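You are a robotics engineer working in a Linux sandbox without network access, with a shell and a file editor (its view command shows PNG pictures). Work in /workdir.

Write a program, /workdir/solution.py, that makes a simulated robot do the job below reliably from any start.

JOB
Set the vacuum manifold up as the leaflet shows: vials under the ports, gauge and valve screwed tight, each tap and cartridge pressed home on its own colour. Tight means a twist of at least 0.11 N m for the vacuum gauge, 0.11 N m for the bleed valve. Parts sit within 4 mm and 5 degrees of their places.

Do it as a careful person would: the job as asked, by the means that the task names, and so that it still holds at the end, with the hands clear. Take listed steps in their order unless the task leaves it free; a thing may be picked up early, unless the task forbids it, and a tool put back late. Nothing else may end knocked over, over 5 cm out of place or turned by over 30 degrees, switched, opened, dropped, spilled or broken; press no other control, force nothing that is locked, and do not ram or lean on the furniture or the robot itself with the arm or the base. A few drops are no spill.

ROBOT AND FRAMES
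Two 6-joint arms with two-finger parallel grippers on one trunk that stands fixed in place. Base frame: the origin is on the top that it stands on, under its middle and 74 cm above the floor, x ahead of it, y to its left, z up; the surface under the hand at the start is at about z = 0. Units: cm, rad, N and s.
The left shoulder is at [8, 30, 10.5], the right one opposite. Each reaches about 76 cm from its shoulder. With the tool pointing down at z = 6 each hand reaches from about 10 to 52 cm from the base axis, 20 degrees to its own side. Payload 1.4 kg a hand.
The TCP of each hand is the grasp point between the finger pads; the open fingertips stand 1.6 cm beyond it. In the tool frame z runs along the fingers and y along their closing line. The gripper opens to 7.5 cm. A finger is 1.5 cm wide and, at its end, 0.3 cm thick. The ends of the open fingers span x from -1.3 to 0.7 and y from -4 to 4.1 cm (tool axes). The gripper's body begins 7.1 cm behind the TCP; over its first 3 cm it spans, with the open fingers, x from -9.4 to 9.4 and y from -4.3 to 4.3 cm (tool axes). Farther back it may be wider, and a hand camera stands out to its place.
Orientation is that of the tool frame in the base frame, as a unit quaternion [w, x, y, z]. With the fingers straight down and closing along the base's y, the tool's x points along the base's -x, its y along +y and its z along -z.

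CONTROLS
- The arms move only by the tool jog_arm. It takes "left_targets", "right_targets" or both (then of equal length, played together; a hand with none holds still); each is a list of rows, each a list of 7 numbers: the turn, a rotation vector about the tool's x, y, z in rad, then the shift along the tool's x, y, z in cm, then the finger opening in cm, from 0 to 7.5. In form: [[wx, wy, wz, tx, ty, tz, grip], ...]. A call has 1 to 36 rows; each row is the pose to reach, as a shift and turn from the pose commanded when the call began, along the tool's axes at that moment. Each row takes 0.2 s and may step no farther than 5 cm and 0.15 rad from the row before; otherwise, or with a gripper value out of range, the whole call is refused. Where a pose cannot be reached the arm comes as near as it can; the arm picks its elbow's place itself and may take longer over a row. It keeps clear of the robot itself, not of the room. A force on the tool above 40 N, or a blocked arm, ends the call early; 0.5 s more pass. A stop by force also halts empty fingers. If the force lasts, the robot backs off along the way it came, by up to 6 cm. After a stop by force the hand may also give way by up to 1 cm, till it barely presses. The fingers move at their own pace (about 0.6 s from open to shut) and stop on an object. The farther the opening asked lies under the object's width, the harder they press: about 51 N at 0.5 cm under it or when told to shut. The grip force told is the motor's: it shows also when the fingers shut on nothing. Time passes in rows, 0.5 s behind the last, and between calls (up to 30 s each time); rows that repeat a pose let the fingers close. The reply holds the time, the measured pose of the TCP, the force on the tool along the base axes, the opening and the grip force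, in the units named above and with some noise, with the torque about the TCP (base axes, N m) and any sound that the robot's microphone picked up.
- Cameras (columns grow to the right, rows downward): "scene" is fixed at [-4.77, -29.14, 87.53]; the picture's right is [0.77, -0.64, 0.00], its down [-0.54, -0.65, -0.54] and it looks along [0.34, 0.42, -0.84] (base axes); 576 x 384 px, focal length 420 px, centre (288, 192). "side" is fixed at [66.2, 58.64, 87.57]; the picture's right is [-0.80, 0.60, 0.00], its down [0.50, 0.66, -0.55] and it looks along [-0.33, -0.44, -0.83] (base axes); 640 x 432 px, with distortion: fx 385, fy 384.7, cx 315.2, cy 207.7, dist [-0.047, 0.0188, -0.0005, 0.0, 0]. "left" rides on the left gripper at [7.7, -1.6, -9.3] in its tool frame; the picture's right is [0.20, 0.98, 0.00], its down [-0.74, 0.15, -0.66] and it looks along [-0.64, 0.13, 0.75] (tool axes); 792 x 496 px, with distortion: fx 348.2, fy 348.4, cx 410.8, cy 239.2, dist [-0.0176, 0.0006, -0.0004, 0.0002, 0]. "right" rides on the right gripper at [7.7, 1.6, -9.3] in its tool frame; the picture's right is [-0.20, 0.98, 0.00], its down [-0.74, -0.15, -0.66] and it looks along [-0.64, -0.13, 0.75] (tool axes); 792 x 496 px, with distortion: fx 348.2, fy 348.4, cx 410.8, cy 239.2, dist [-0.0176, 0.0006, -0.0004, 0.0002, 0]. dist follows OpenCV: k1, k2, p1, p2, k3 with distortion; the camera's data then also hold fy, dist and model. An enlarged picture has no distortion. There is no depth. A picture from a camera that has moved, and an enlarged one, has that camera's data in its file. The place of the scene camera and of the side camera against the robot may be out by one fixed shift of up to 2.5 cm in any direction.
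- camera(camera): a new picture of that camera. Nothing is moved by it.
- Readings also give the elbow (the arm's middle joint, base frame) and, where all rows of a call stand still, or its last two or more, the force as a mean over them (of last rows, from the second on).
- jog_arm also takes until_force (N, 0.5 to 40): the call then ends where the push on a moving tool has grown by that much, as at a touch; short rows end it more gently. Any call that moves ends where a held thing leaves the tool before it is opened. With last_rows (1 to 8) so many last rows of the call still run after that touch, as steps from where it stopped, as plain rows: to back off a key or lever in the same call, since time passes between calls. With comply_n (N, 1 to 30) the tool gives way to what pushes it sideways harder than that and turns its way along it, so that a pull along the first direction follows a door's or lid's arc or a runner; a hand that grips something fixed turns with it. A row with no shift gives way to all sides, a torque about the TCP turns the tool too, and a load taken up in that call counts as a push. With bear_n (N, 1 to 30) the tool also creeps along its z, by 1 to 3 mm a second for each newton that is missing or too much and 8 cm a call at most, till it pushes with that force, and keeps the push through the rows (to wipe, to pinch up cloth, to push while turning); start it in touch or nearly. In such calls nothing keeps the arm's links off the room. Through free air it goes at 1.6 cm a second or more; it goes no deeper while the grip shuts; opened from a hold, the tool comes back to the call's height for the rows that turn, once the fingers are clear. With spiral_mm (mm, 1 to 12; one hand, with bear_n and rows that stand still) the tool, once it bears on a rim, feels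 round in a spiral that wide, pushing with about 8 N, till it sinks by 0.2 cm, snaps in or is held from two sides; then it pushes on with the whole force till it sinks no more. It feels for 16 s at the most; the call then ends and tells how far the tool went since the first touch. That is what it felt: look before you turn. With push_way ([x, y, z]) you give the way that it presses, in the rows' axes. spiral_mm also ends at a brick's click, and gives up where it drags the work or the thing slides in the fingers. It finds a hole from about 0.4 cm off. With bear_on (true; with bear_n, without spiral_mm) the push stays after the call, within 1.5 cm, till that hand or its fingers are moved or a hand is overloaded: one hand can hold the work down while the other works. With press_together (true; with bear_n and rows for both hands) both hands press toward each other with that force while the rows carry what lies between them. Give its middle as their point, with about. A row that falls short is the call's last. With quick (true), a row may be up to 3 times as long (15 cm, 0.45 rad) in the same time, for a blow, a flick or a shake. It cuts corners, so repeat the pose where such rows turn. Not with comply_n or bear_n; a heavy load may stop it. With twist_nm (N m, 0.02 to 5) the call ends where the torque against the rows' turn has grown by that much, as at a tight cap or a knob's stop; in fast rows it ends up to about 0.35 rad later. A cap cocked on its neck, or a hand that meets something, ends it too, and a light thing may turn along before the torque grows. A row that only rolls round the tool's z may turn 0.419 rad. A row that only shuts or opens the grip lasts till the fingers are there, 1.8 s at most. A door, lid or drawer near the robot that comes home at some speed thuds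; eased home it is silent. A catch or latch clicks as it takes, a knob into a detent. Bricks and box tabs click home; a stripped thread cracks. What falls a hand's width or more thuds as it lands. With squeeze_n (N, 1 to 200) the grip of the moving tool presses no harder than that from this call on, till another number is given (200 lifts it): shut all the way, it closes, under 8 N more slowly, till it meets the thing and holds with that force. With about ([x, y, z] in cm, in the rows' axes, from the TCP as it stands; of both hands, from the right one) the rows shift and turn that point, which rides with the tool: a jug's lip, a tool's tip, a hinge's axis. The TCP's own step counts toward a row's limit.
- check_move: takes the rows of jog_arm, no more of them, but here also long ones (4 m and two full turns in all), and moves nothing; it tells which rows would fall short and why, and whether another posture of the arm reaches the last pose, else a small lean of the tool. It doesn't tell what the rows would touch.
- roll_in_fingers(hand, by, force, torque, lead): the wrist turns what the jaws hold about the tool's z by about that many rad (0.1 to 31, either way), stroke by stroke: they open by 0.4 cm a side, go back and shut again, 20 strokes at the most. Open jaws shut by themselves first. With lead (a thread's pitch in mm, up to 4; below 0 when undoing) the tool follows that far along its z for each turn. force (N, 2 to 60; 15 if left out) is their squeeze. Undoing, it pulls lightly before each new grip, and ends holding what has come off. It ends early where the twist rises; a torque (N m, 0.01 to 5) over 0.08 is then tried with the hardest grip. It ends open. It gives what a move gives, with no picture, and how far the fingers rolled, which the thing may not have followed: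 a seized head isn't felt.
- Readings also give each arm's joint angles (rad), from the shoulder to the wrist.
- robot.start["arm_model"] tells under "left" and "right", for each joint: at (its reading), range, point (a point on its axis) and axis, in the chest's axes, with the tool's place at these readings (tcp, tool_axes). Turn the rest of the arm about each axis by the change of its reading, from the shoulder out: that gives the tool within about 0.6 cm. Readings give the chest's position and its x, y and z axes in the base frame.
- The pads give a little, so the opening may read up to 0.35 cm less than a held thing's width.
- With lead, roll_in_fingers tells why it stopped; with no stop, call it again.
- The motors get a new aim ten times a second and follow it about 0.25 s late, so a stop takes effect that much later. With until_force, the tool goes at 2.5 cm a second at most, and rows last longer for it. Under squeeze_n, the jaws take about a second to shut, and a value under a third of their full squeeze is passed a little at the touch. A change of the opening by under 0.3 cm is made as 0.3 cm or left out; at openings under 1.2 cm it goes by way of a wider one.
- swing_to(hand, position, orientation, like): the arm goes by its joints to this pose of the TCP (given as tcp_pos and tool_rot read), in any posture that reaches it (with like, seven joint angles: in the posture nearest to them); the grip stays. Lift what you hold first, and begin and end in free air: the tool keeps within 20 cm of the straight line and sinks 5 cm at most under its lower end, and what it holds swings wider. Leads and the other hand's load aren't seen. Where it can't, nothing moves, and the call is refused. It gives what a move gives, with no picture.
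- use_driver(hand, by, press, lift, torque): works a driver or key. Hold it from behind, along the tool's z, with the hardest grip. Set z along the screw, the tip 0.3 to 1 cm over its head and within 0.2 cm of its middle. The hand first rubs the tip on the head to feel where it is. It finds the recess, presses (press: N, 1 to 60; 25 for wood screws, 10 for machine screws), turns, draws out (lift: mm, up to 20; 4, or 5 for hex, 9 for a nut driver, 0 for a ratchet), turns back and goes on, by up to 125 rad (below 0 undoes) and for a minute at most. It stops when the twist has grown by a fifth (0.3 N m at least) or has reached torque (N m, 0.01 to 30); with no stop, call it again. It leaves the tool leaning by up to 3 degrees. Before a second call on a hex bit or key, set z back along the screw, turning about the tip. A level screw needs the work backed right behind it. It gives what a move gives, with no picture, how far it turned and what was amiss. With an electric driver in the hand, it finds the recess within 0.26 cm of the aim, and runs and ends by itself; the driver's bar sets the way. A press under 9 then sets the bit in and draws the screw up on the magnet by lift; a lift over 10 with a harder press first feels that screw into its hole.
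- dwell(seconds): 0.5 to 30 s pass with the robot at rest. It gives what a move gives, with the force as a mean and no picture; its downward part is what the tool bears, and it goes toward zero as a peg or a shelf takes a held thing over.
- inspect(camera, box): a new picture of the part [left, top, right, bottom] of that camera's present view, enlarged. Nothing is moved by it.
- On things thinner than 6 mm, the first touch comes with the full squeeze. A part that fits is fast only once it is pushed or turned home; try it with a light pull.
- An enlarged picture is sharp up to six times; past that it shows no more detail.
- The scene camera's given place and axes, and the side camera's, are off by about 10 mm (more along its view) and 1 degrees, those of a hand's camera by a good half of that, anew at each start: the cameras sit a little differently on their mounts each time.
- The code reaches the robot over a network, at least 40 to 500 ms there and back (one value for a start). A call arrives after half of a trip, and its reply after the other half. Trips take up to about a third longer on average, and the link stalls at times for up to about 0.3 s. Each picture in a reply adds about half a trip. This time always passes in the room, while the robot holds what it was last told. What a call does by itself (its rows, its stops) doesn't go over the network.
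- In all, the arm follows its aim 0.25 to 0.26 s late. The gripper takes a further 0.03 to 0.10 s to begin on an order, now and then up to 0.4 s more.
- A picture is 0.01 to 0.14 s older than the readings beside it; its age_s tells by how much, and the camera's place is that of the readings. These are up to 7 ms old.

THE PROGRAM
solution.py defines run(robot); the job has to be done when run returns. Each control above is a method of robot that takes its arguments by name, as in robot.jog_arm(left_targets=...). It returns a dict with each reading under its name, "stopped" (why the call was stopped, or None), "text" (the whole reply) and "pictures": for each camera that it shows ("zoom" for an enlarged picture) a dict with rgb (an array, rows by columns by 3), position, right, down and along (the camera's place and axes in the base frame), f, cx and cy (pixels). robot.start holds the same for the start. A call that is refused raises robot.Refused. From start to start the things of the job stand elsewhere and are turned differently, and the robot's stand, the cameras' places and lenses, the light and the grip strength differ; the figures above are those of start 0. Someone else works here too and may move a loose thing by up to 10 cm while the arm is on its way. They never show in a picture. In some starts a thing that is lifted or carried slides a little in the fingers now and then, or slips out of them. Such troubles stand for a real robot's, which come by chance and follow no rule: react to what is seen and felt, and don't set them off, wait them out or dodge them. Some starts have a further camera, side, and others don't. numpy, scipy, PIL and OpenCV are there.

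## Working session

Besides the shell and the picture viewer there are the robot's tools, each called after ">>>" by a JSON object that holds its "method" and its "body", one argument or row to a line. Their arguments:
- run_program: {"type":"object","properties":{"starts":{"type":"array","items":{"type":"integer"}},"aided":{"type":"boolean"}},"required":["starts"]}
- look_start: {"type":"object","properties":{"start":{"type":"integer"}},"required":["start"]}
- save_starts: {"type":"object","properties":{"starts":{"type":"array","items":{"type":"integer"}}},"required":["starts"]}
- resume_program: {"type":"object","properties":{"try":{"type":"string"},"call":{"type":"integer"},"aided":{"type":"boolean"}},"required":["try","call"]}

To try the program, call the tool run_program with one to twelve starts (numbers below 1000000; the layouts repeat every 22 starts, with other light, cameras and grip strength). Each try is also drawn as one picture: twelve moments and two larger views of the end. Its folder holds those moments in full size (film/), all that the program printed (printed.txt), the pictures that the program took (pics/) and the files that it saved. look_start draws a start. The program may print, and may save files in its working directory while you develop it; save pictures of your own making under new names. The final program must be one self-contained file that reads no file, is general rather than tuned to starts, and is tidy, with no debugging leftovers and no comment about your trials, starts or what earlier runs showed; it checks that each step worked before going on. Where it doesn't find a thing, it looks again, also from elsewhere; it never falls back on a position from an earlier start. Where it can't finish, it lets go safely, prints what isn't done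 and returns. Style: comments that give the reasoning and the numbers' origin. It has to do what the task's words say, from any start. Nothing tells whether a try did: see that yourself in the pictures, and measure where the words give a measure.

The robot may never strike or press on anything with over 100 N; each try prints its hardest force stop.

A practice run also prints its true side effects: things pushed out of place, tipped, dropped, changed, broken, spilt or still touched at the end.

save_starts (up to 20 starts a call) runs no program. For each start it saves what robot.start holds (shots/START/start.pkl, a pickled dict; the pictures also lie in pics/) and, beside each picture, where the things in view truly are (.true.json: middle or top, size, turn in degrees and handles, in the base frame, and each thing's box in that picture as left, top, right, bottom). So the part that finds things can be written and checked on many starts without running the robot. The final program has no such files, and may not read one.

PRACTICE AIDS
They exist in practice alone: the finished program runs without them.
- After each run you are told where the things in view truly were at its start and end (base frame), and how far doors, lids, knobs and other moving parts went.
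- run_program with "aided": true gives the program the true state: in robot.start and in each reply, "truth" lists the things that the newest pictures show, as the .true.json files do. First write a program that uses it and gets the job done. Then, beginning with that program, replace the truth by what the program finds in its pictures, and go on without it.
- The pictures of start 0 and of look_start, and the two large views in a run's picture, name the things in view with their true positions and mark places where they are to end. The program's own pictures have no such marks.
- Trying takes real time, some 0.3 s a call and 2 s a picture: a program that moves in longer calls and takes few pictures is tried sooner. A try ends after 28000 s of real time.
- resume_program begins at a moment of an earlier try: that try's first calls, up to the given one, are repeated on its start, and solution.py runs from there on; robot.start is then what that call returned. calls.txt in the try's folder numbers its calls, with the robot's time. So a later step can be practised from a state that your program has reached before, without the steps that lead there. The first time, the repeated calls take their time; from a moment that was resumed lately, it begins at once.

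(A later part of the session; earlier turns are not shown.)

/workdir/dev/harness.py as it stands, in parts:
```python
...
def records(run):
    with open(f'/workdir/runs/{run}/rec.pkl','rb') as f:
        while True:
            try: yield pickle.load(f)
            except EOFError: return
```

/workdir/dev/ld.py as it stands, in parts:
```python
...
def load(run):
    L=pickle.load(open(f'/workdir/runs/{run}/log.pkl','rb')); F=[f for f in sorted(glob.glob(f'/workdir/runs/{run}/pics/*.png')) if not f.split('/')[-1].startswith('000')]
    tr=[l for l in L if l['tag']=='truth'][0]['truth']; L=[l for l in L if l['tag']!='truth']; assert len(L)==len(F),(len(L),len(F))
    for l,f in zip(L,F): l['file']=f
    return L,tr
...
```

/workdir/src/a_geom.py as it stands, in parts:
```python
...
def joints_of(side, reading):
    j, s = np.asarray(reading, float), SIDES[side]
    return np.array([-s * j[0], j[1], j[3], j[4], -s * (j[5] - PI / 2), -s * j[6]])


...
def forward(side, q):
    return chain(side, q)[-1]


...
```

```bash
cd /workdir; cat > dev/s2.py <<'E'
import pickle,numpy as np
np.set_printoptions(precision=1,suppress=True,linewidth=200)
out={}
for n in (4,9,10):
    D=pickle.load(open(f'/workdir/runs/011_start{n}/D.pkl','rb')); i=0
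    while i<len(D):
        if D[i][0][0]=='j':
            j=int(D[i][0][1]); B=D[i:i+8]; sg=np.sign(B[1][3][-1][j]-B[1][1][j])
            out.setdefault(j,[]).append(f"{n:2} {int(sg):+} dq "+' '.join(f'{(b[4][j]-b[2][j])*1e3*sg:4.1f}' for b in B)+' | lag '+' '.join(f'{(b[3][-1][j]-b[4][j])*1e3*sg:3.0f}' for b in B)+f" | others {np.abs(np.delete(B[-1][4]-B[0][2],j)).max()*1e3:.1f}"); i+=8
        else: i+=1
for j in sorted(out): print('joint',j); print('\n'.join(out[j][::2][:6]))
E
python dev/s2.py
```

```text
joint 0
 4 -1 dq  6.0 -0.0 -0.0  5.0 -0.0  5.0 -0.0  5.0 | lag  -0   3   6   4   7   5   8   6 | others 4.0
 4 +1 dq  7.0  7.0  3.0  2.0  3.0  2.0 -2.0  7.0 | lag  -1  -5  -5  -4  -4  -3   2  -2 | others 10.0
 4 +1 dq  0.0  2.0  3.0  5.0  2.0  2.0  3.0  4.0 | lag   6   7   7   5   6   7   7   6 | others 7.0
 9 -1 dq 12.0  2.0  5.0  4.0 -0.0  1.0  6.0  1.0 | lag  -6  -5  -7  -8  -5  -3  -6  -4 | others 12.0
10 +1 dq  0.0  0.0  5.0  3.0  4.0  3.0  0.0  6.0 | lag   6   9   7   7   6   6   9   6 | others 9.0
10 -1 dq -0.0  4.0  2.0 -0.0  1.0  2.0  7.0  2.0 | lag   6   5   6   9  11  12   8   9 | others 8.0
joint 1
 4 -1 dq -0.0 -0.0  2.0 11.0 -0.0 -0.0 -0.0 10.0 | lag  13  16  17   9  12  15  18  11 | others 5.0
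 9 +1 dq  2.0  5.0  0.0  2.0  0.0 10.0  0.0  0.0 | lag  11   9  12  13  16   9  12  15 | others 7.0
 9 -1 dq -0.0  7.0 -0.0 -0.0 -0.0  2.0  8.0  4.0 | lag  13   9  12  15  18  19  14  13 | others 9.0
10 +1 dq  5.0 10.0  0.0  2.0  7.0  0.0  0.0  2.0 | lag   8   1   4   5   1   4   7   8 | others 9.0
10 +1 dq  5.0  2.0  3.0  2.0  5.0  2.0  3.0  2.0 | lag   8   9   9  10   8   9   9  10 | others 2.0
joint 2
 4 -1 dq  2.0 -0.0 -0.0 -0.0 -0.0  2.0  5.0  2.0 | lag   8  11  14  17  20  21  19  20 | others 9.0
 4 -1 dq -0.0  2.0 -0.0 -0.0 -0.0  5.0 -0.0  9.0 | lag  10  11  14  17  20  18  21  15 | others 13.0
 4 -1 dq -0.0 -0.0 -0.0 -0.0  5.0 -0.0  2.0  7.0 | lag  10  13  16  19  17  20  21  17 | others 5.0
 4 -1 dq -0.0 -0.0  2.0  7.0  2.0 -0.0 -0.0  7.0 | lag  10  13  14  10  11  14  17  13 | others 7.0
 9 +1 dq  0.0  7.0  9.0  0.0  0.0  0.0  0.0  4.0 | lag  10   6   1   4   7  10  13  12 | others 7.0
 9 -1 dq -0.0 -0.0 -0.0  2.0  7.0 -0.0  7.0  7.0 | lag  10  13  16  17  13  16  12   8 | others 9.0
joint 3
 4 -1 dq -0.0 -0.0 -0.0 -0.0 12.0 -0.0  2.0 -0.0 | lag  11  14  17  20  11  14  15  18 | others 7.0
 4 +1 dq  2.0  0.0 -2.0  9.0  0.0  0.0  7.0  3.0 | lag   9  12  17  11  14  17  13  13 | others 5.0
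 9 -1 dq -0.0  9.0 -0.0 -0.0  8.0 -0.0 -0.0  7.0 | lag  11   5   8  11   6   9  12   8 | others 12.0
 9 -1 dq 18.0 -0.0 -0.0  3.0  2.0  2.0 -0.0 -0.0 | lag  -7  -4  -1  -1   0   1   4   7 | others 5.0
joint 4
 4 -1 dq  2.0 -0.0  2.0 -0.0 12.0 -0.0 -0.0 -0.0 | lag   8  11  12  15   6   9  12  15 | others 6.0
 4 -1 dq  5.0 -0.0  5.0 -0.0  4.0 -0.0  2.0 -0.0 | lag   5   8   6   9   8  11  12  15 | others 4.0
 9 -1 dq -0.0 -0.0 12.0 -0.0 -0.0 -0.0 -0.0  6.0 | lag  10  13   4   7  10  13  16  13 | others 4.0
 9 -1 dq  2.0  2.0 12.0  2.0 -0.0 -0.0  3.0 -0.0 | lag   8   9  -0   1   4   7   7  10 | others 2.0
 9 +1 dq  0.0  0.0  0.0  0.0  0.0  0.0  8.0  0.0 | lag  10  13  16  19  22  25  20  23 | others 7.0
10 +1 dq  4.0  3.0  0.0  0.0  9.0  0.0  0.0 10.0 | lag   6   6   9  12   6   9  12   5 | others 7.0
joint 5
 4 +1 dq  2.0  0.0  0.0  0.0  3.0  4.0  3.0  2.0 | lag   6   9  12  15  15  14  14  15 | others 10.0
 4 -1 dq  1.0 -0.0  2.0 -0.0  4.0  5.0  2.0 -0.0 | lag   7  10  11  14  13  11  12  15 | others 7.0
 4 -1 dq -0.0 -0.0  2.0 -0.0  7.0 -0.0 -0.0  9.0 | lag   8  11  12  15  11  14  17  11 | others 4.0
 9 +1 dq  3.0  2.0  0.0  3.0  0.0  0.0  4.0  5.0 | lag   5   6   9   9  12  15  14  12 | others 7.0
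 9 -1 dq  2.0 17.0 -0.0 -0.0 -0.0 -0.0 -0.0 13.0 | lag   6  -8  -5  -2   1   4   7  -3 | others 1.0
 9 -1 dq 12.0  5.0 -0.0 -0.0 12.0 -0.0 -0.0 -0.0 | lag  -4  -6  -3   0  -9  -6  -3   0 | others 11.0
```

```bash
cd /workdir/dev; cat > s3.py <<'E'
from harness import *
from f_arm import *
R=[r for n in (4,9,10) for r in records(f'011_start{n}')]
Q=np.array([joints_of('left',r[3]['left_joint angles']) for r in R]); 
E=np.array([forward('left',q)[:3,3]-r[3]['left_tcp_pos'] for q,r in zip(Q,R)]); print('fk-tcp',E.mean(0),E.std(0)*10,'mm')
for n in (4,9,10):
  Q=np.array([joints_of('left',r[3]['left_joint angles']) for r in records(f'011_start{n}')])
  for j in range(6):
    d=np.round(np.abs(np.diff(Q[:,j]))*1e3).astype(int); print(n,j,np.bincount(d[d<16],minlength=16),end=' ')
    ps=np.arange(1.2,5,.0002)*1e-3; v=np.unique(Q[:,j]); s=np.abs(np.exp(2j*PI*v[None]/ps[:,None]).mean(1)); s[np.abs(ps*1e3-2)<.002]=0; print(round(ps[s.argmax()]*1e3,4),s.max().round(2))
print(R[5][3]['text'])
E
python s3.py
```

```text
fk-tcp [ 0.  0. -0.] [0.2  0.21 0.28] mm
4 0 [132  23  43  10   4  12   5   5   1   1   3   2   4   1   9   4] 2.3416 0.56
4 1 [216   7  33   2   1   2   1   2   0   0   1   2   1   0   0   0] 1.7452 0.6
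4 2 [187  20  42   7   7   7   3   4   0   3   0   0   1   0   0   0] 1.7456 0.55
4 3 [157  11  41   3  10  16   2  10   1   6   5   4   5   1   0   0] 2.3422 0.55
4 4 [167   7  31  11   8  10   8  12   3   2   3   1   8   1   9   2] 1.7452 0.55
4 5 [170   9  35  13  13  11   4  10   1  10   2   2   5   0   3   1] 2.3416 0.56
9 0 [144  16  52   5  11   6   4   1   0   3   3   5   9   1   8   2] 2.3414 0.54
9 1 [194  11  40   7   4   4   3   1   1   3   2   0   2   1   0   1] 1.7456 0.56
9 2 [190  24  30   6  10   8   2   9   1   1   0   3   0   0   2   0] 1.7454 0.51
9 3 [147  12  41  15   8  16   5  12   3   5   3   0   6   1   3   0] 2.342 0.54
9 4 [184   3  31   6   8  12   7  10   2   6   7   4   4   2   1   0] 2.3418 0.55
9 5 [160  14  30  10   7  10   0   7   1   7   3   3   8   5   7   0] 2.3418 0.55
10 0 [145  15  41  13  14  10   4   4   3   2   2   5   2   0   8   1] 2.342 0.56
10 1 [205  12  27   5   1  12   2   2   0   1   2   1   0   0   2   1] 2.3422 0.54
10 2 [197  20  42   6   5   8   3   2   1   1   1   1   0   1   1   0] 2.341 0.56
10 3 [195   6  17   7  10  11   7   9   2   9   3   0   5   1   0   0] 2.3418 0.56
10 4 [173   4  33   7   5  12   3   8   1   4   9   1   5   1   7   2] 1.7454 0.62
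10 5 [157   8  45  13  10  12   6   7   5  10   2   2   3   4   9   0] 2.3418 0.52
clock: 10.6
left_tcp_pos: [28.82, 17.61, 21.84]
left_tool_rot: [0.284, 0.573, 0.736, -0.221]
left_wrist_force: [1.5, 1.5, 2.5]
left_torque: [-0.03, 0.05, -0.07]
left_opening: 7.49
left_gripper_force: 0.0
left_joint angles: [0.223, -0.279, 0.0, 1.763, 1.267, 0.929, -0.969]
left_elbow: [0.9, 31.19, 35.92]
right_tcp_pos: [39.77, -29.55, 12.15]
right_tool_rot: [-0.011, 0.003, 1.0, 0.005]
right_wrist_force: [0.9, 0.3, -0.2]
right_torque: [0.0, 0.01, 0.0]
right_opening: 7.49
right_gripper_force: 0.0
right_joint angles: [0.007, 0.452, 0.0, 1.288, 1.422, 1.56, 0.012]
right_elbow: [19.52, -29.91, 34.29]
left joints allow a turn about the tool's z of: [1.047, -3.316]
chest position: [0.01, -0.01, 10.48]
chest axes: [[1.0, 0.0, 0.0], [0.0, 1.0, 0.0], [0.0, 0.0, 1.0]]
```

```bash
cd /workdir; ls; wc -l src/*
```

```text
dev
dump.py
dump2.py
pics
runs
shots
solution.py
src
start0
tools_montage.py
v
      0 src/__pycache__
    195 src/a_geom.py
    332 src/b_vision.py
    202 src/c_shapes.py
    165 src/d_calib.py
    159 src/e_world.py
    149 src/f_arm.py
    228 src/g_plan.py
    144 src/h_eyes.py
    276 src/i_find.py
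    281 src/j_survey.py
    148 src/k_hands.py
    175 src/l_fit.py
    195 src/m_job.py
   2649 total
```

```bash
cd /workdir; cat src/a_geom.py src/c_shapes.py
```

```text
import functools
import itertools
import os
os.environ.setdefault("OPENBLAS_NUM_THREADS", "1")      # the matrices are small: threads only cost time

import cv2
import numpy as np
from scipy import ndimage
from scipy.optimize import least_squares
from scipy.spatial.transform import Rotation

cv2.setNumThreads(1)
PI = np.pi
EX, EY, EZ = np.eye(3)
norm = np.linalg.norm


# ======================================================================================
# Poses (4 x 4, cm). A twist is [turn x y z, shift x y z]. All of it works on stacks too.
# ======================================================================================

def unit(v):
    v = np.asarray(v, float)
    return v / np.maximum(norm(v, axis=-1, keepdims=True), 1e-12)


def skew(v):
    v = np.asarray(v, float)
    S = np.zeros(v.shape[:-1] + (3, 3))
    S[..., 2, 1], S[..., 0, 2], S[..., 1, 0] = v[..., 0], v[..., 1], v[..., 2]
    return S - np.swapaxes(S, -1, -2)


def rot(v):
    """Rotation matrix of a rotation vector."""
    v = np.asarray(v, float)
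    angle = norm(v, axis=-1)[..., None, None]
    S = skew(unit(v))
    return np.eye(3) + np.sin(angle) * S + (1 - np.cos(angle)) * (S @ S)


def pose(R=np.eye(3), p=(0, 0, 0)):
    R, p = np.asarray(R, float), np.asarray(p, float)
    M = np.zeros(np.broadcast_shapes(R.shape[:-2], p.shape[:-1]) + (4, 4))
    M[..., :3, :3], M[..., :3, 3], M[..., 3, 3] = R, p, 1
    return M


def shift(*p):
    return pose(p=p[0] if len(p) == 1 else p)


def turn(axis, angle):
    return pose(rot(np.multiply.outer(angle, axis)))


def flat(x, y, yaw=0.0, z=0.0):
    return shift(x, y, z) @ turn(EZ, yaw)


def yaw_of(M):
    return np.arctan2(M[..., 1, 0], M[..., 0, 0])


def wrap(angle):
    return (angle + PI) % (2 * PI) - PI


def inv(M):
    R = np.swapaxes(M[..., :3, :3], -1, -2)
    return pose(R, -(R @ M[..., :3, 3:])[..., 0])


def trued(M):
    """The pose with its axes square again. Without this, rounding errors grow with each product of M and inv(M)."""
    u, _, v = np.linalg.svd(M[:3, :3])
    return pose(u @ v, M[:3, 3])


def apply(M, P):
    """Points (n x 3) moved by a pose, or by each of a stack of poses."""
    P = np.asarray(P, float)
    if P.ndim == 1:
        return M[..., :3, :3] @ P + M[..., :3, 3]
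    return P @ np.swapaxes(M[..., :3, :3], -1, -2) + M[..., None, :3, 3]


def from_twist(v):
    v = np.asarray(v, float)
    return pose(rot(v[..., :3]), v[..., 3:])


def to_twist(M):
    turns = Rotation.from_matrix(M[..., :3, :3].reshape(-1, 3, 3)).as_rotvec()
    return np.concatenate([turns.reshape(M.shape[:-2] + (3,)), M[..., :3, 3]], -1)


def adjoint(M):
    """Takes a small twist in the frame M to the same motion in the frame that M is given in."""
    A = np.zeros(M.shape[:-2] + (6, 6))
    A[..., :3, :3] = A[..., 3:, 3:] = M[..., :3, :3]
    A[..., 3:, :3] = skew(M[..., :3, 3]) @ M[..., :3, :3]
    return A


def frame(z, x, p=(0, 0, 0)):
    """The pose with this z axis whose x axis is as near to x as may be."""
    z = unit(z)
    y = unit(np.cross(z, x))
    return pose(np.stack(np.broadcast_arrays(np.cross(y, z), y, z), -1), p)


def angle_between(a, b):
    return np.arccos(np.clip((unit(a) * unit(b)).sum(-1), -1, 1))


def spread(turns, shifts):
    """Covariance of a twist from its standard deviations (degrees, cm), each one number or three."""
    return np.diag(np.r_[np.radians(np.broadcast_to(turns, 3)), np.broadcast_to(shifts, 3)] ** 2)


# ======================================================================================
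# The arms as drawn. Lengths and limits are read off robot.start["arm_model"].
# q = base yaw, shoulder, elbow, wrist pitch, wrist yaw, roll; all zero points the arm up.
# ======================================================================================

SIDES = {"left": 1, "right": -1}
UPPER, FORE, FORE_BEND, WRIST = 26.4, 25.224, 0.2402, 7.4
TCP_OFFSET = np.array([4.4, 0, 16.63])                  # from where the last two axes cross
LINKS = np.array([[6, 30, 10.5], [2, 0, 0], [0, 0, UPPER],
                  [-FORE * np.sin(FORE_BEND), 0, FORE * np.cos(FORE_BEND)], [0, 0, WRIST], [0, 0, 0]])
AXES = [2, 1, 1, 1, 0, 2]
Q_LOW = np.array([-2.583, -1.535, 0.035, -1.535, -1.535, -2.059])
Q_HIGH = np.array([2.583, 2.059, 3.054, 1.535, 1.535, 2.059])


def joints_of(side, reading):
    j, s = np.asarray(reading, float), SIDES[side]
    return np.array([-s * j[0], j[1], j[3], j[4], -s * (j[5] - PI / 2), -s * j[6]])


def reading_of(side, q):
    s = SIDES[side]
    return [float(v) for v in (-s * q[0], q[1], 0, q[2], q[3], PI / 2 - s * q[4], -s * q[5])]


def chain(side, q, flaws=None):
    """Frames of the six links and of the tool. flaws: a small pose error before each joint."""
    q = np.asarray(q, float)
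    frames, M = [], np.eye(4)
    for j, axis in enumerate(AXES):
        step = shift(LINKS[j] * [1, SIDES[side], 1])
        J = np.zeros(q.shape[:-1] + (4, 4))
        a, b = (axis + 1) % 3, (axis + 2) % 3
        J[..., axis, axis] = J[..., 3, 3] = 1
        J[..., a, a] = J[..., b, b] = np.cos(q[..., j])
        J[..., b, a] = np.sin(q[..., j])
        J[..., a, b] = -J[..., b, a]
        M = M @ (step if flaws is None else step @ flaws[j]) @ J
        frames.append(M)
    return frames + [M @ shift(TCP_OFFSET)]


def forward(side, q):
    return chain(side, q)[-1]


def inverse(side, M):
    """Joint angles for tool poses (elbow up) and the least room to a limit (rad; below 0: no reach)."""
    R = M[..., :3, :3]
    W = M[..., :3, 3] - R @ TCP_OFFSET - LINKS[0] * [1, SIDES[side], 1]
    yaw = np.arctan2(W[..., 1], W[..., 0])
    c, s = np.cos(yaw), np.sin(yaw)
    ahead = c[..., None] * R[..., 0, :] + s[..., None] * R[..., 1, :]      # rows of R in the arm's plane
    across = c[..., None] * R[..., 1, :] - s[..., None] * R[..., 0, :]
    swing = -np.arcsin(np.clip(across[..., 2], -1, 1))
    pitch = (np.arctan2(ahead[..., 2], R[..., 2, 2]) + 1.2) % (2 * PI) - 1.2
    roll = np.arctan2(across[..., 0], across[..., 1])
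    r = np.hypot(W[..., 0], W[..., 1]) - LINKS[1, 0] - WRIST * np.sin(pitch)
    h = W[..., 2] - WRIST * np.cos(pitch)
    cos = (r * r + h * h - UPPER ** 2 - FORE ** 2) / (2 * UPPER * FORE)
    bend = np.arccos(np.clip(cos, -1, 1))
    shoulder = np.arctan2(r, h) - np.arctan2(FORE * np.sin(bend), UPPER + FORE * np.cos(bend))
    q = np.stack([yaw, shoulder, bend + FORE_BEND, pitch - shoulder - bend - FORE_BEND, swing, roll], -1)
    room = np.minimum(q - Q_LOW, Q_HIGH - q).min(-1)
    # A nearly straight elbow, or a wrist near the base axis, makes the joints race: count both as limits.
    return q, np.minimum.reduce([room, (0.97 - cos) * 2, (np.hypot(W[..., 0], W[..., 1]) - 7) / 20])


def jacobian(side, q, point=(0, 0, 0)):
    """Turn (rad) of the tool and shift (cm) of a point on it, along the base axes, for a radian of each joint."""
    F = chain(side, q)
    axes = np.stack([M[..., :3, axis] for M, axis in zip(F, AXES)], -1)
    levers = np.stack([apply(F[-1], point) - M[..., :3, 3] for M in F[:6]], -1)
    return np.concatenate([axes, np.cross(axes, levers, axis=-2)], -2)
from b_vision import *  #dev


# ======================================================================================
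# The things of the kit. Sizes are measured in calibrated hand pictures, to about 0.03 cm.
# Each frame has z = 0 at the thing's foot and z up as it is to stand in the end.
# ======================================================================================

def span(half, middle=0.0):
    return middle - half, middle + half


def turned_edges(eye, profile, looks, step):
    """The outline of a turned part. profile: (radius, z) from foot to top; looks: one for each stretch."""
    rows, profile = [], np.array(profile, float)
    normals = unit(np.diff(profile, axis=0)[:, ::-1] * [1, -1])
    for k, look in enumerate(looks):
        (r0, z0), (r1, z1) = profile[k:k + 2]
        if z1 - z0 > 0.25:
            rows.append(flanks(eye, z0, z1, r0, r1, max(3, round((z1 - z0) / step)), look))
        if k and normals[k - 1, 0] * normals[k, 1] - normals[k - 1, 1] * normals[k, 0] > 0.2:
            # A rim is an outline where one of its two faces is turned to the eye and the other is not.
            rim = circle(0, 0, z0, r0, max(12, round(2 * PI * r0 / step)), look)
            faces = [rim[:, 6:9] * n[0] + EZ * n[1] for n in normals[k - 1:k + 1]]
            a, b = ((f * unit(eye - rim[:, :3])).sum(1) for f in faces)
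            rim[:, 6:9] = unit(faces[0] + faces[1])
            rows.append(rim[a * b < 0])
    return np.vstack(rows)


def turned(profile, looks, marks=(), extra=(), step=0.2, faint=1.0):
    """A round part. marks: (z, radius, look above it) of lines painted round it."""
    solids = [cone(z0, z1, r0, r1) for (r0, z0), (r1, z1) in zip(profile, profile[1:]) if z1 > z0]
    rings = [circle(0, 0, z, r, 24, look) for z, r, look in marks]
    for ring in rings:
        ring[:, 6:9] = -EZ
    return Shape(solids, [*rings, *extra], lambda eye: turned_edges(eye, profile, looks, step), faint)


def box_outline(eye, x, y, z, n, look=ANY):
    """Those edges of a box where a face that is turned to the eye meets one that is not."""
    rows, ends = [], np.array([x, y, z], float)
    for k in range(3):
        i, j = (k + 1) % 3, (k + 2) % 3
        for s, t in ((0, 0), (0, 1), (1, 0), (1, 1)):
            if ((eye[i] > ends[i, s]) == s) != ((eye[j] > ends[j, t]) == t):
                a, out = np.zeros((2, 3)), np.zeros(3)
                a[:, k], a[:, i], a[:, j], out[[i, j]] = ends[k] + [0.08, -0.08], ends[i, s], ends[j, t], [s - .5, t - .5]
                rows.append(line(*a, n, out, look))
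    return np.vstack([NO_EDGES, *rows])


def tap_shape(colour):
    """The lever points along x."""
    body = turned([(0, 0), (0.17, 0), (0.19, 0.78), (0.55, 0.78), (0.6, 0.86), (0.6, 2.42), (0.54, 2.42), (0.54, 3.58),
                   (0, 3.58)], [colour] * 8, step=0.15)
    lever = (0.55, 1.28), span(0.18), (1.07, 2.2)
    return Shape(body.solids + [box(*lever)], [], lambda eye: np.vstack([body.curved(eye), box_outline(eye, *lever, 6)]))


def cartridge_shape(colour):
    profile = [(0, 0), (0.18, 0), (0.21, 0.75), (0.455, 0.75), (0.8, 1.07), (0.8, 3.79), (0.8, 7.22), (1.045, 7.22),
               (1.045, 7.4), (0, 7.4)]
    return turned(profile, [ANY] * 5 + [colour] * 4, [(3.79, 0.8, colour)])


def vial_shape():
    """Glass, with a white band under its mouth."""
    dim = DARK + 0.2 * GLASS
    return turned([(0, 0), (0.6, 0), (0.8, 0.27), (0.8, 5.4), (0.8, 6.63), (0.8, 7.5), (0, 7.5)],
                  [dim, dim, dim, ANY, dim, dim], [(5.4, 0.8, -dim), (6.63, 0.8, dim)], step=0.15, faint=0.6)


def valve_shape():
    return turned([(0, 0), (0.42, 0), (0.42, 0.6), (0.78, 0.6), (0.78, 1.5), (1.32, 1.5), (1.32, 3.17), (0, 3.17)],
                  [BRASS] * 7, extra=[circle(0, 0, 3.17, 0.27, 12, DARK)])


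def gauge_shape():
    profile = [(0, 0), (0.425, 0), (0.425, 0.6), (0.8, 0.6), (0.8, 1.5), (1.6, 1.5), (2.085, 1.67), (2.085, 3.15),
               (1.96, 3.3), (0, 3.3)]
    return turned(profile, [BRASS] * 4 + [DARK] * 5, extra=[circle(0, 0, 3.3, 1.87, 40, LIGHT)], step=0.25)


def handle(x, y, z):
    """The flat grip of the rack or the cover: its solid and its edges."""
    posts = [line([a, b, z[0] + 0.3], [a, b, z[1] - 0.3], 4, unit([a, b - np.mean(y), 0])) for a in x for b in y]
    return box(x, y, z), np.vstack([rectangle(x, y, z[1], 8, 2), *posts])


PORTS = [np.array([3.8 * k, -2.42]) for k in range(-2, 3)]     # in the cover, and the holes under them in the rack
BOSSES = {"gauge": np.array([-7.2, 3.18]), "valve": np.array([7.2, 3.18])}
COVER_UNDER, COVER_TOP, PORT_TOP, BOSS_TOP = 2.0, 3.2, 4.05, 4.1
RACK_FLOOR, RACK_TOP = 0.25, 4.6


def cover_shape():
    x, y = span(11.22), span(5.72)
    grip, edges = handle(span(2.48), span(0.55, 1.8), (COVER_TOP, 6.15))
    solids = [box(x, y, (COVER_UNDER, COVER_TOP)), grip]
    edges = [edges, rectangle(x, y, COVER_TOP, 26, 13), rectangle(x, y, COVER_UNDER, 16, 8)]
    for port, colour in zip(PORTS, COLOURS.values()):
        solids.append(cone(COVER_TOP, PORT_TOP, 0.7, x=port[0], y=port[1]))
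        edges += [circle(*port, COVER_TOP, 1.36, 28, colour), circle(*port, PORT_TOP, 0.17, 8, DARK),
                  circle(*port, PORT_TOP, 0.71, 12, LIGHT)]
    for boss in BOSSES.values():
        solids.append(cone(COVER_TOP, BOSS_TOP, 1, x=boss[0], y=boss[1]))
        edges += [circle(*boss, BOSS_TOP, 0.99, 20), circle(*boss, COVER_TOP, 0.99, 20, BRASS),
                  circle(*boss, BOSS_TOP, 0.575, 12, DARK)]
    return Shape(solids, edges)


def rack_shape():
    x, y = span(10.36), span(4.87)
    grip, edges = handle(span(2.02), span(0.55, 1.28), (RACK_TOP, 8.77))
    edges = [edges, rectangle(x, y, RACK_TOP, 26, 13), rectangle(x, y, 1.25, 12, 6, LIGHT),
             rectangle(x, y, RACK_FLOOR, 12, 6, LIGHT)] + [circle(*hole, RACK_TOP, 0.82, 20, DARK) for hole in PORTS]
    return Shape([box(x, y, (z - 0.2, z)) for z in (RACK_TOP, 1.25, RACK_FLOOR)] + [grip], edges)


TANK_HALF, TANK_TOP, TANK_WALL, TANK_FLOOR = (11.22, 5.72), 10.0, 0.7, 0.7


def tank_shape(glass=True):
    """The hose barb points along x and the label is on the side toward -y. These two alone tell its ends apart."""
    a, b = TANK_HALF
    to_barb = frame(EX, EZ, [a, 2.5, 2.9])
    barb = [(0, 0), (0.78, 0), (0.78, 0.5), (0.4, 0.5), (0.4, 2.6), (0, 2.6)]

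    def outline(eye):
        # Of the glass only the outline is sure: within it all is a little darker and greener.
        rows, look = [], DARK + 0.3 * GLASS
        for k, (half, other) in enumerate(((a, b), (b, a))):
            for s in (-1, 1):
                out, along = s * np.eye(3)[k], np.eye(3)[1 - k] * (other - 1)
                for z, up in ((TANK_TOP - 0.1, 1), (0.05, -1)):
                    if (eye @ out > half) != ((eye[2] - z) * up > 0):
                        middle = out * (half - 0.05) + z * EZ
                        rows.append(line(middle - along, middle + along, 60 if k else 30, out + up * EZ, look))
        for s, t in ((1, 1), (1, -1), (-1, 1), (-1, -1)):
            sides = flanks(eye, 0.7, TANK_TOP - 0.7, 0.6, 0.6, 24, look, s * (a - 0.6), t * (b - 0.6))
            rows.append(sides[(sides[:, 6] * s > 0) & (sides[:, 7] * t > 0)])
        hose = turned_edges(apply(inv(to_barb), eye), barb, [ANY] * 5, 0.25)
        return np.vstack(rows * glass + [moved_edges(to_barb, hose)])

    label = moved_edges(frame(-EY, EX, [0, -b, 1.97]), rectangle(span(5.52), span(0.72), 0, 24, 5, corner=0.1))
    walls = [box(span(TANK_WALL / 2, s * (a - TANK_WALL / 2)), span(b), (0, TANK_TOP)) for s in (-1, 1)]
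    walls += [box(span(a), span(TANK_WALL / 2, s * (b - TANK_WALL / 2)), (0, TANK_TOP)) for s in (-1, 1)]
    return Shape(walls + [cone(0, 2.6, 0.78).moved(to_barb)], [label], outline, faint=0.35, clear=True)


def leaflet_shape():
    """A card of 42 x 30 cm on a stand. It faces along -x and leans back by 30 degrees."""
    card = turn(EY, 0.52) @ frame(-EX, -EY)
    solids = [box(span(21.2), (0, 30.4), (-0.5, 0)).moved(card), box((6, 20), span(21.2), (0, 9))]
    return Shape(solids, [moved_edges(card, rectangle(span(21.18), (0.2, 30.4), 0, 40, 30, LIGHT))], clear=True)


# The grey holder blocks are screwed to the bench: x, y, half length, height, holes' pitch, radius and number.
HOLDERS = [(0, 0, 11.01, 3.0, 4.2, 0.805, 5), (9, 0, 11.01, 3.0, 4.2, 0.765, 5),
           (-9, 0, 11.01, 1.5, 4.2, 0.165, 5), (6.5, 27.02, 7.01, 1.5, 8.0, 0.5, 2)]
HOLDER_HOLES = np.array([[x, y + pitch * (k - (n - 1) / 2), height, r]
                         for x, y, _, height, pitch, r, n in HOLDERS for k in range(n)])


def holders_shape():
    solids, edges = [], [circle(*hole, 20 if hole[3] > 0.4 else 8, DARK) for hole in HOLDER_HOLES]
    for x, y, half, height, *_ in HOLDERS:
        solids.append(box(span(2.01, x), span(half, y), (0, height)))
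        edges += [rectangle(span(2.01, x), span(half, y), height, 4, 14),
                  rectangle(span(2.01, x), span(half, y), 0, 3, 8, DARK)]
    return Shape(solids, edges)


def walls_shape():
    """The bench stands in a corner of the room. In the holders' frame, as they are screwed to the bench."""
    return Shape([box((-70, 60), (-45, -35.3), (0, 120)), box((34, 50), (-45, 120), (0, 120))])


def unseen_shape():
    """Till all is found, the hands keep off all that may be there: the tank is 10 cm high, the leaflet 26."""
    return Shape([box((12, 90), (-90, 90), (0, 12)), box((53, 90), (-90, 90), (0, 28))])


# The hand, in the tool's frame. Its tips touch the bench 1.27 cm beyond the TCP that is read.
TIP = 1.27


def fingers_shape(opening):
    """The fingers' outline as the hand's own camera sees it when they are open."""
    edges = []
    for s in (-1, 1):
        pad = np.array([[-0.54, 0, 1.07], [-1.31, -0.02, 0.12], [-2.46, 0.04, -1.13], [-3.66, 0.12, -2.53],
                        [-4.86, 0.23, -3.63]])
        back = np.array([[0.74, 0.24, 0.97], [0.74, 0.47, -0.33], [0.74, 0.69, -1.53], [0.74, 1.665, -3.83],
                         [0.74, 2.42, -5.63]])
        end = np.array([[0.44, 0, TIP], [-0.16, 0, TIP], [0.64, 0.08, TIP], [0.64, 0.2, TIP]])
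        pad, back, end = ((P + [0, opening / 2, 0]) * [1, s, 1] for P in (pad, back, end))
        edges += [line(a, b, 7, -s * EY, DARK) for a, b in zip(pad, pad[1:])]
        edges += [line(a, b, 7, s * EY, DARK) for a, b in zip(back, back[1:])]
        edges += [line(*end[:2], 5, -s * EY, DARK), line(*end[2:], 6, EZ, DARK)]
    return Shape([], edges)
```

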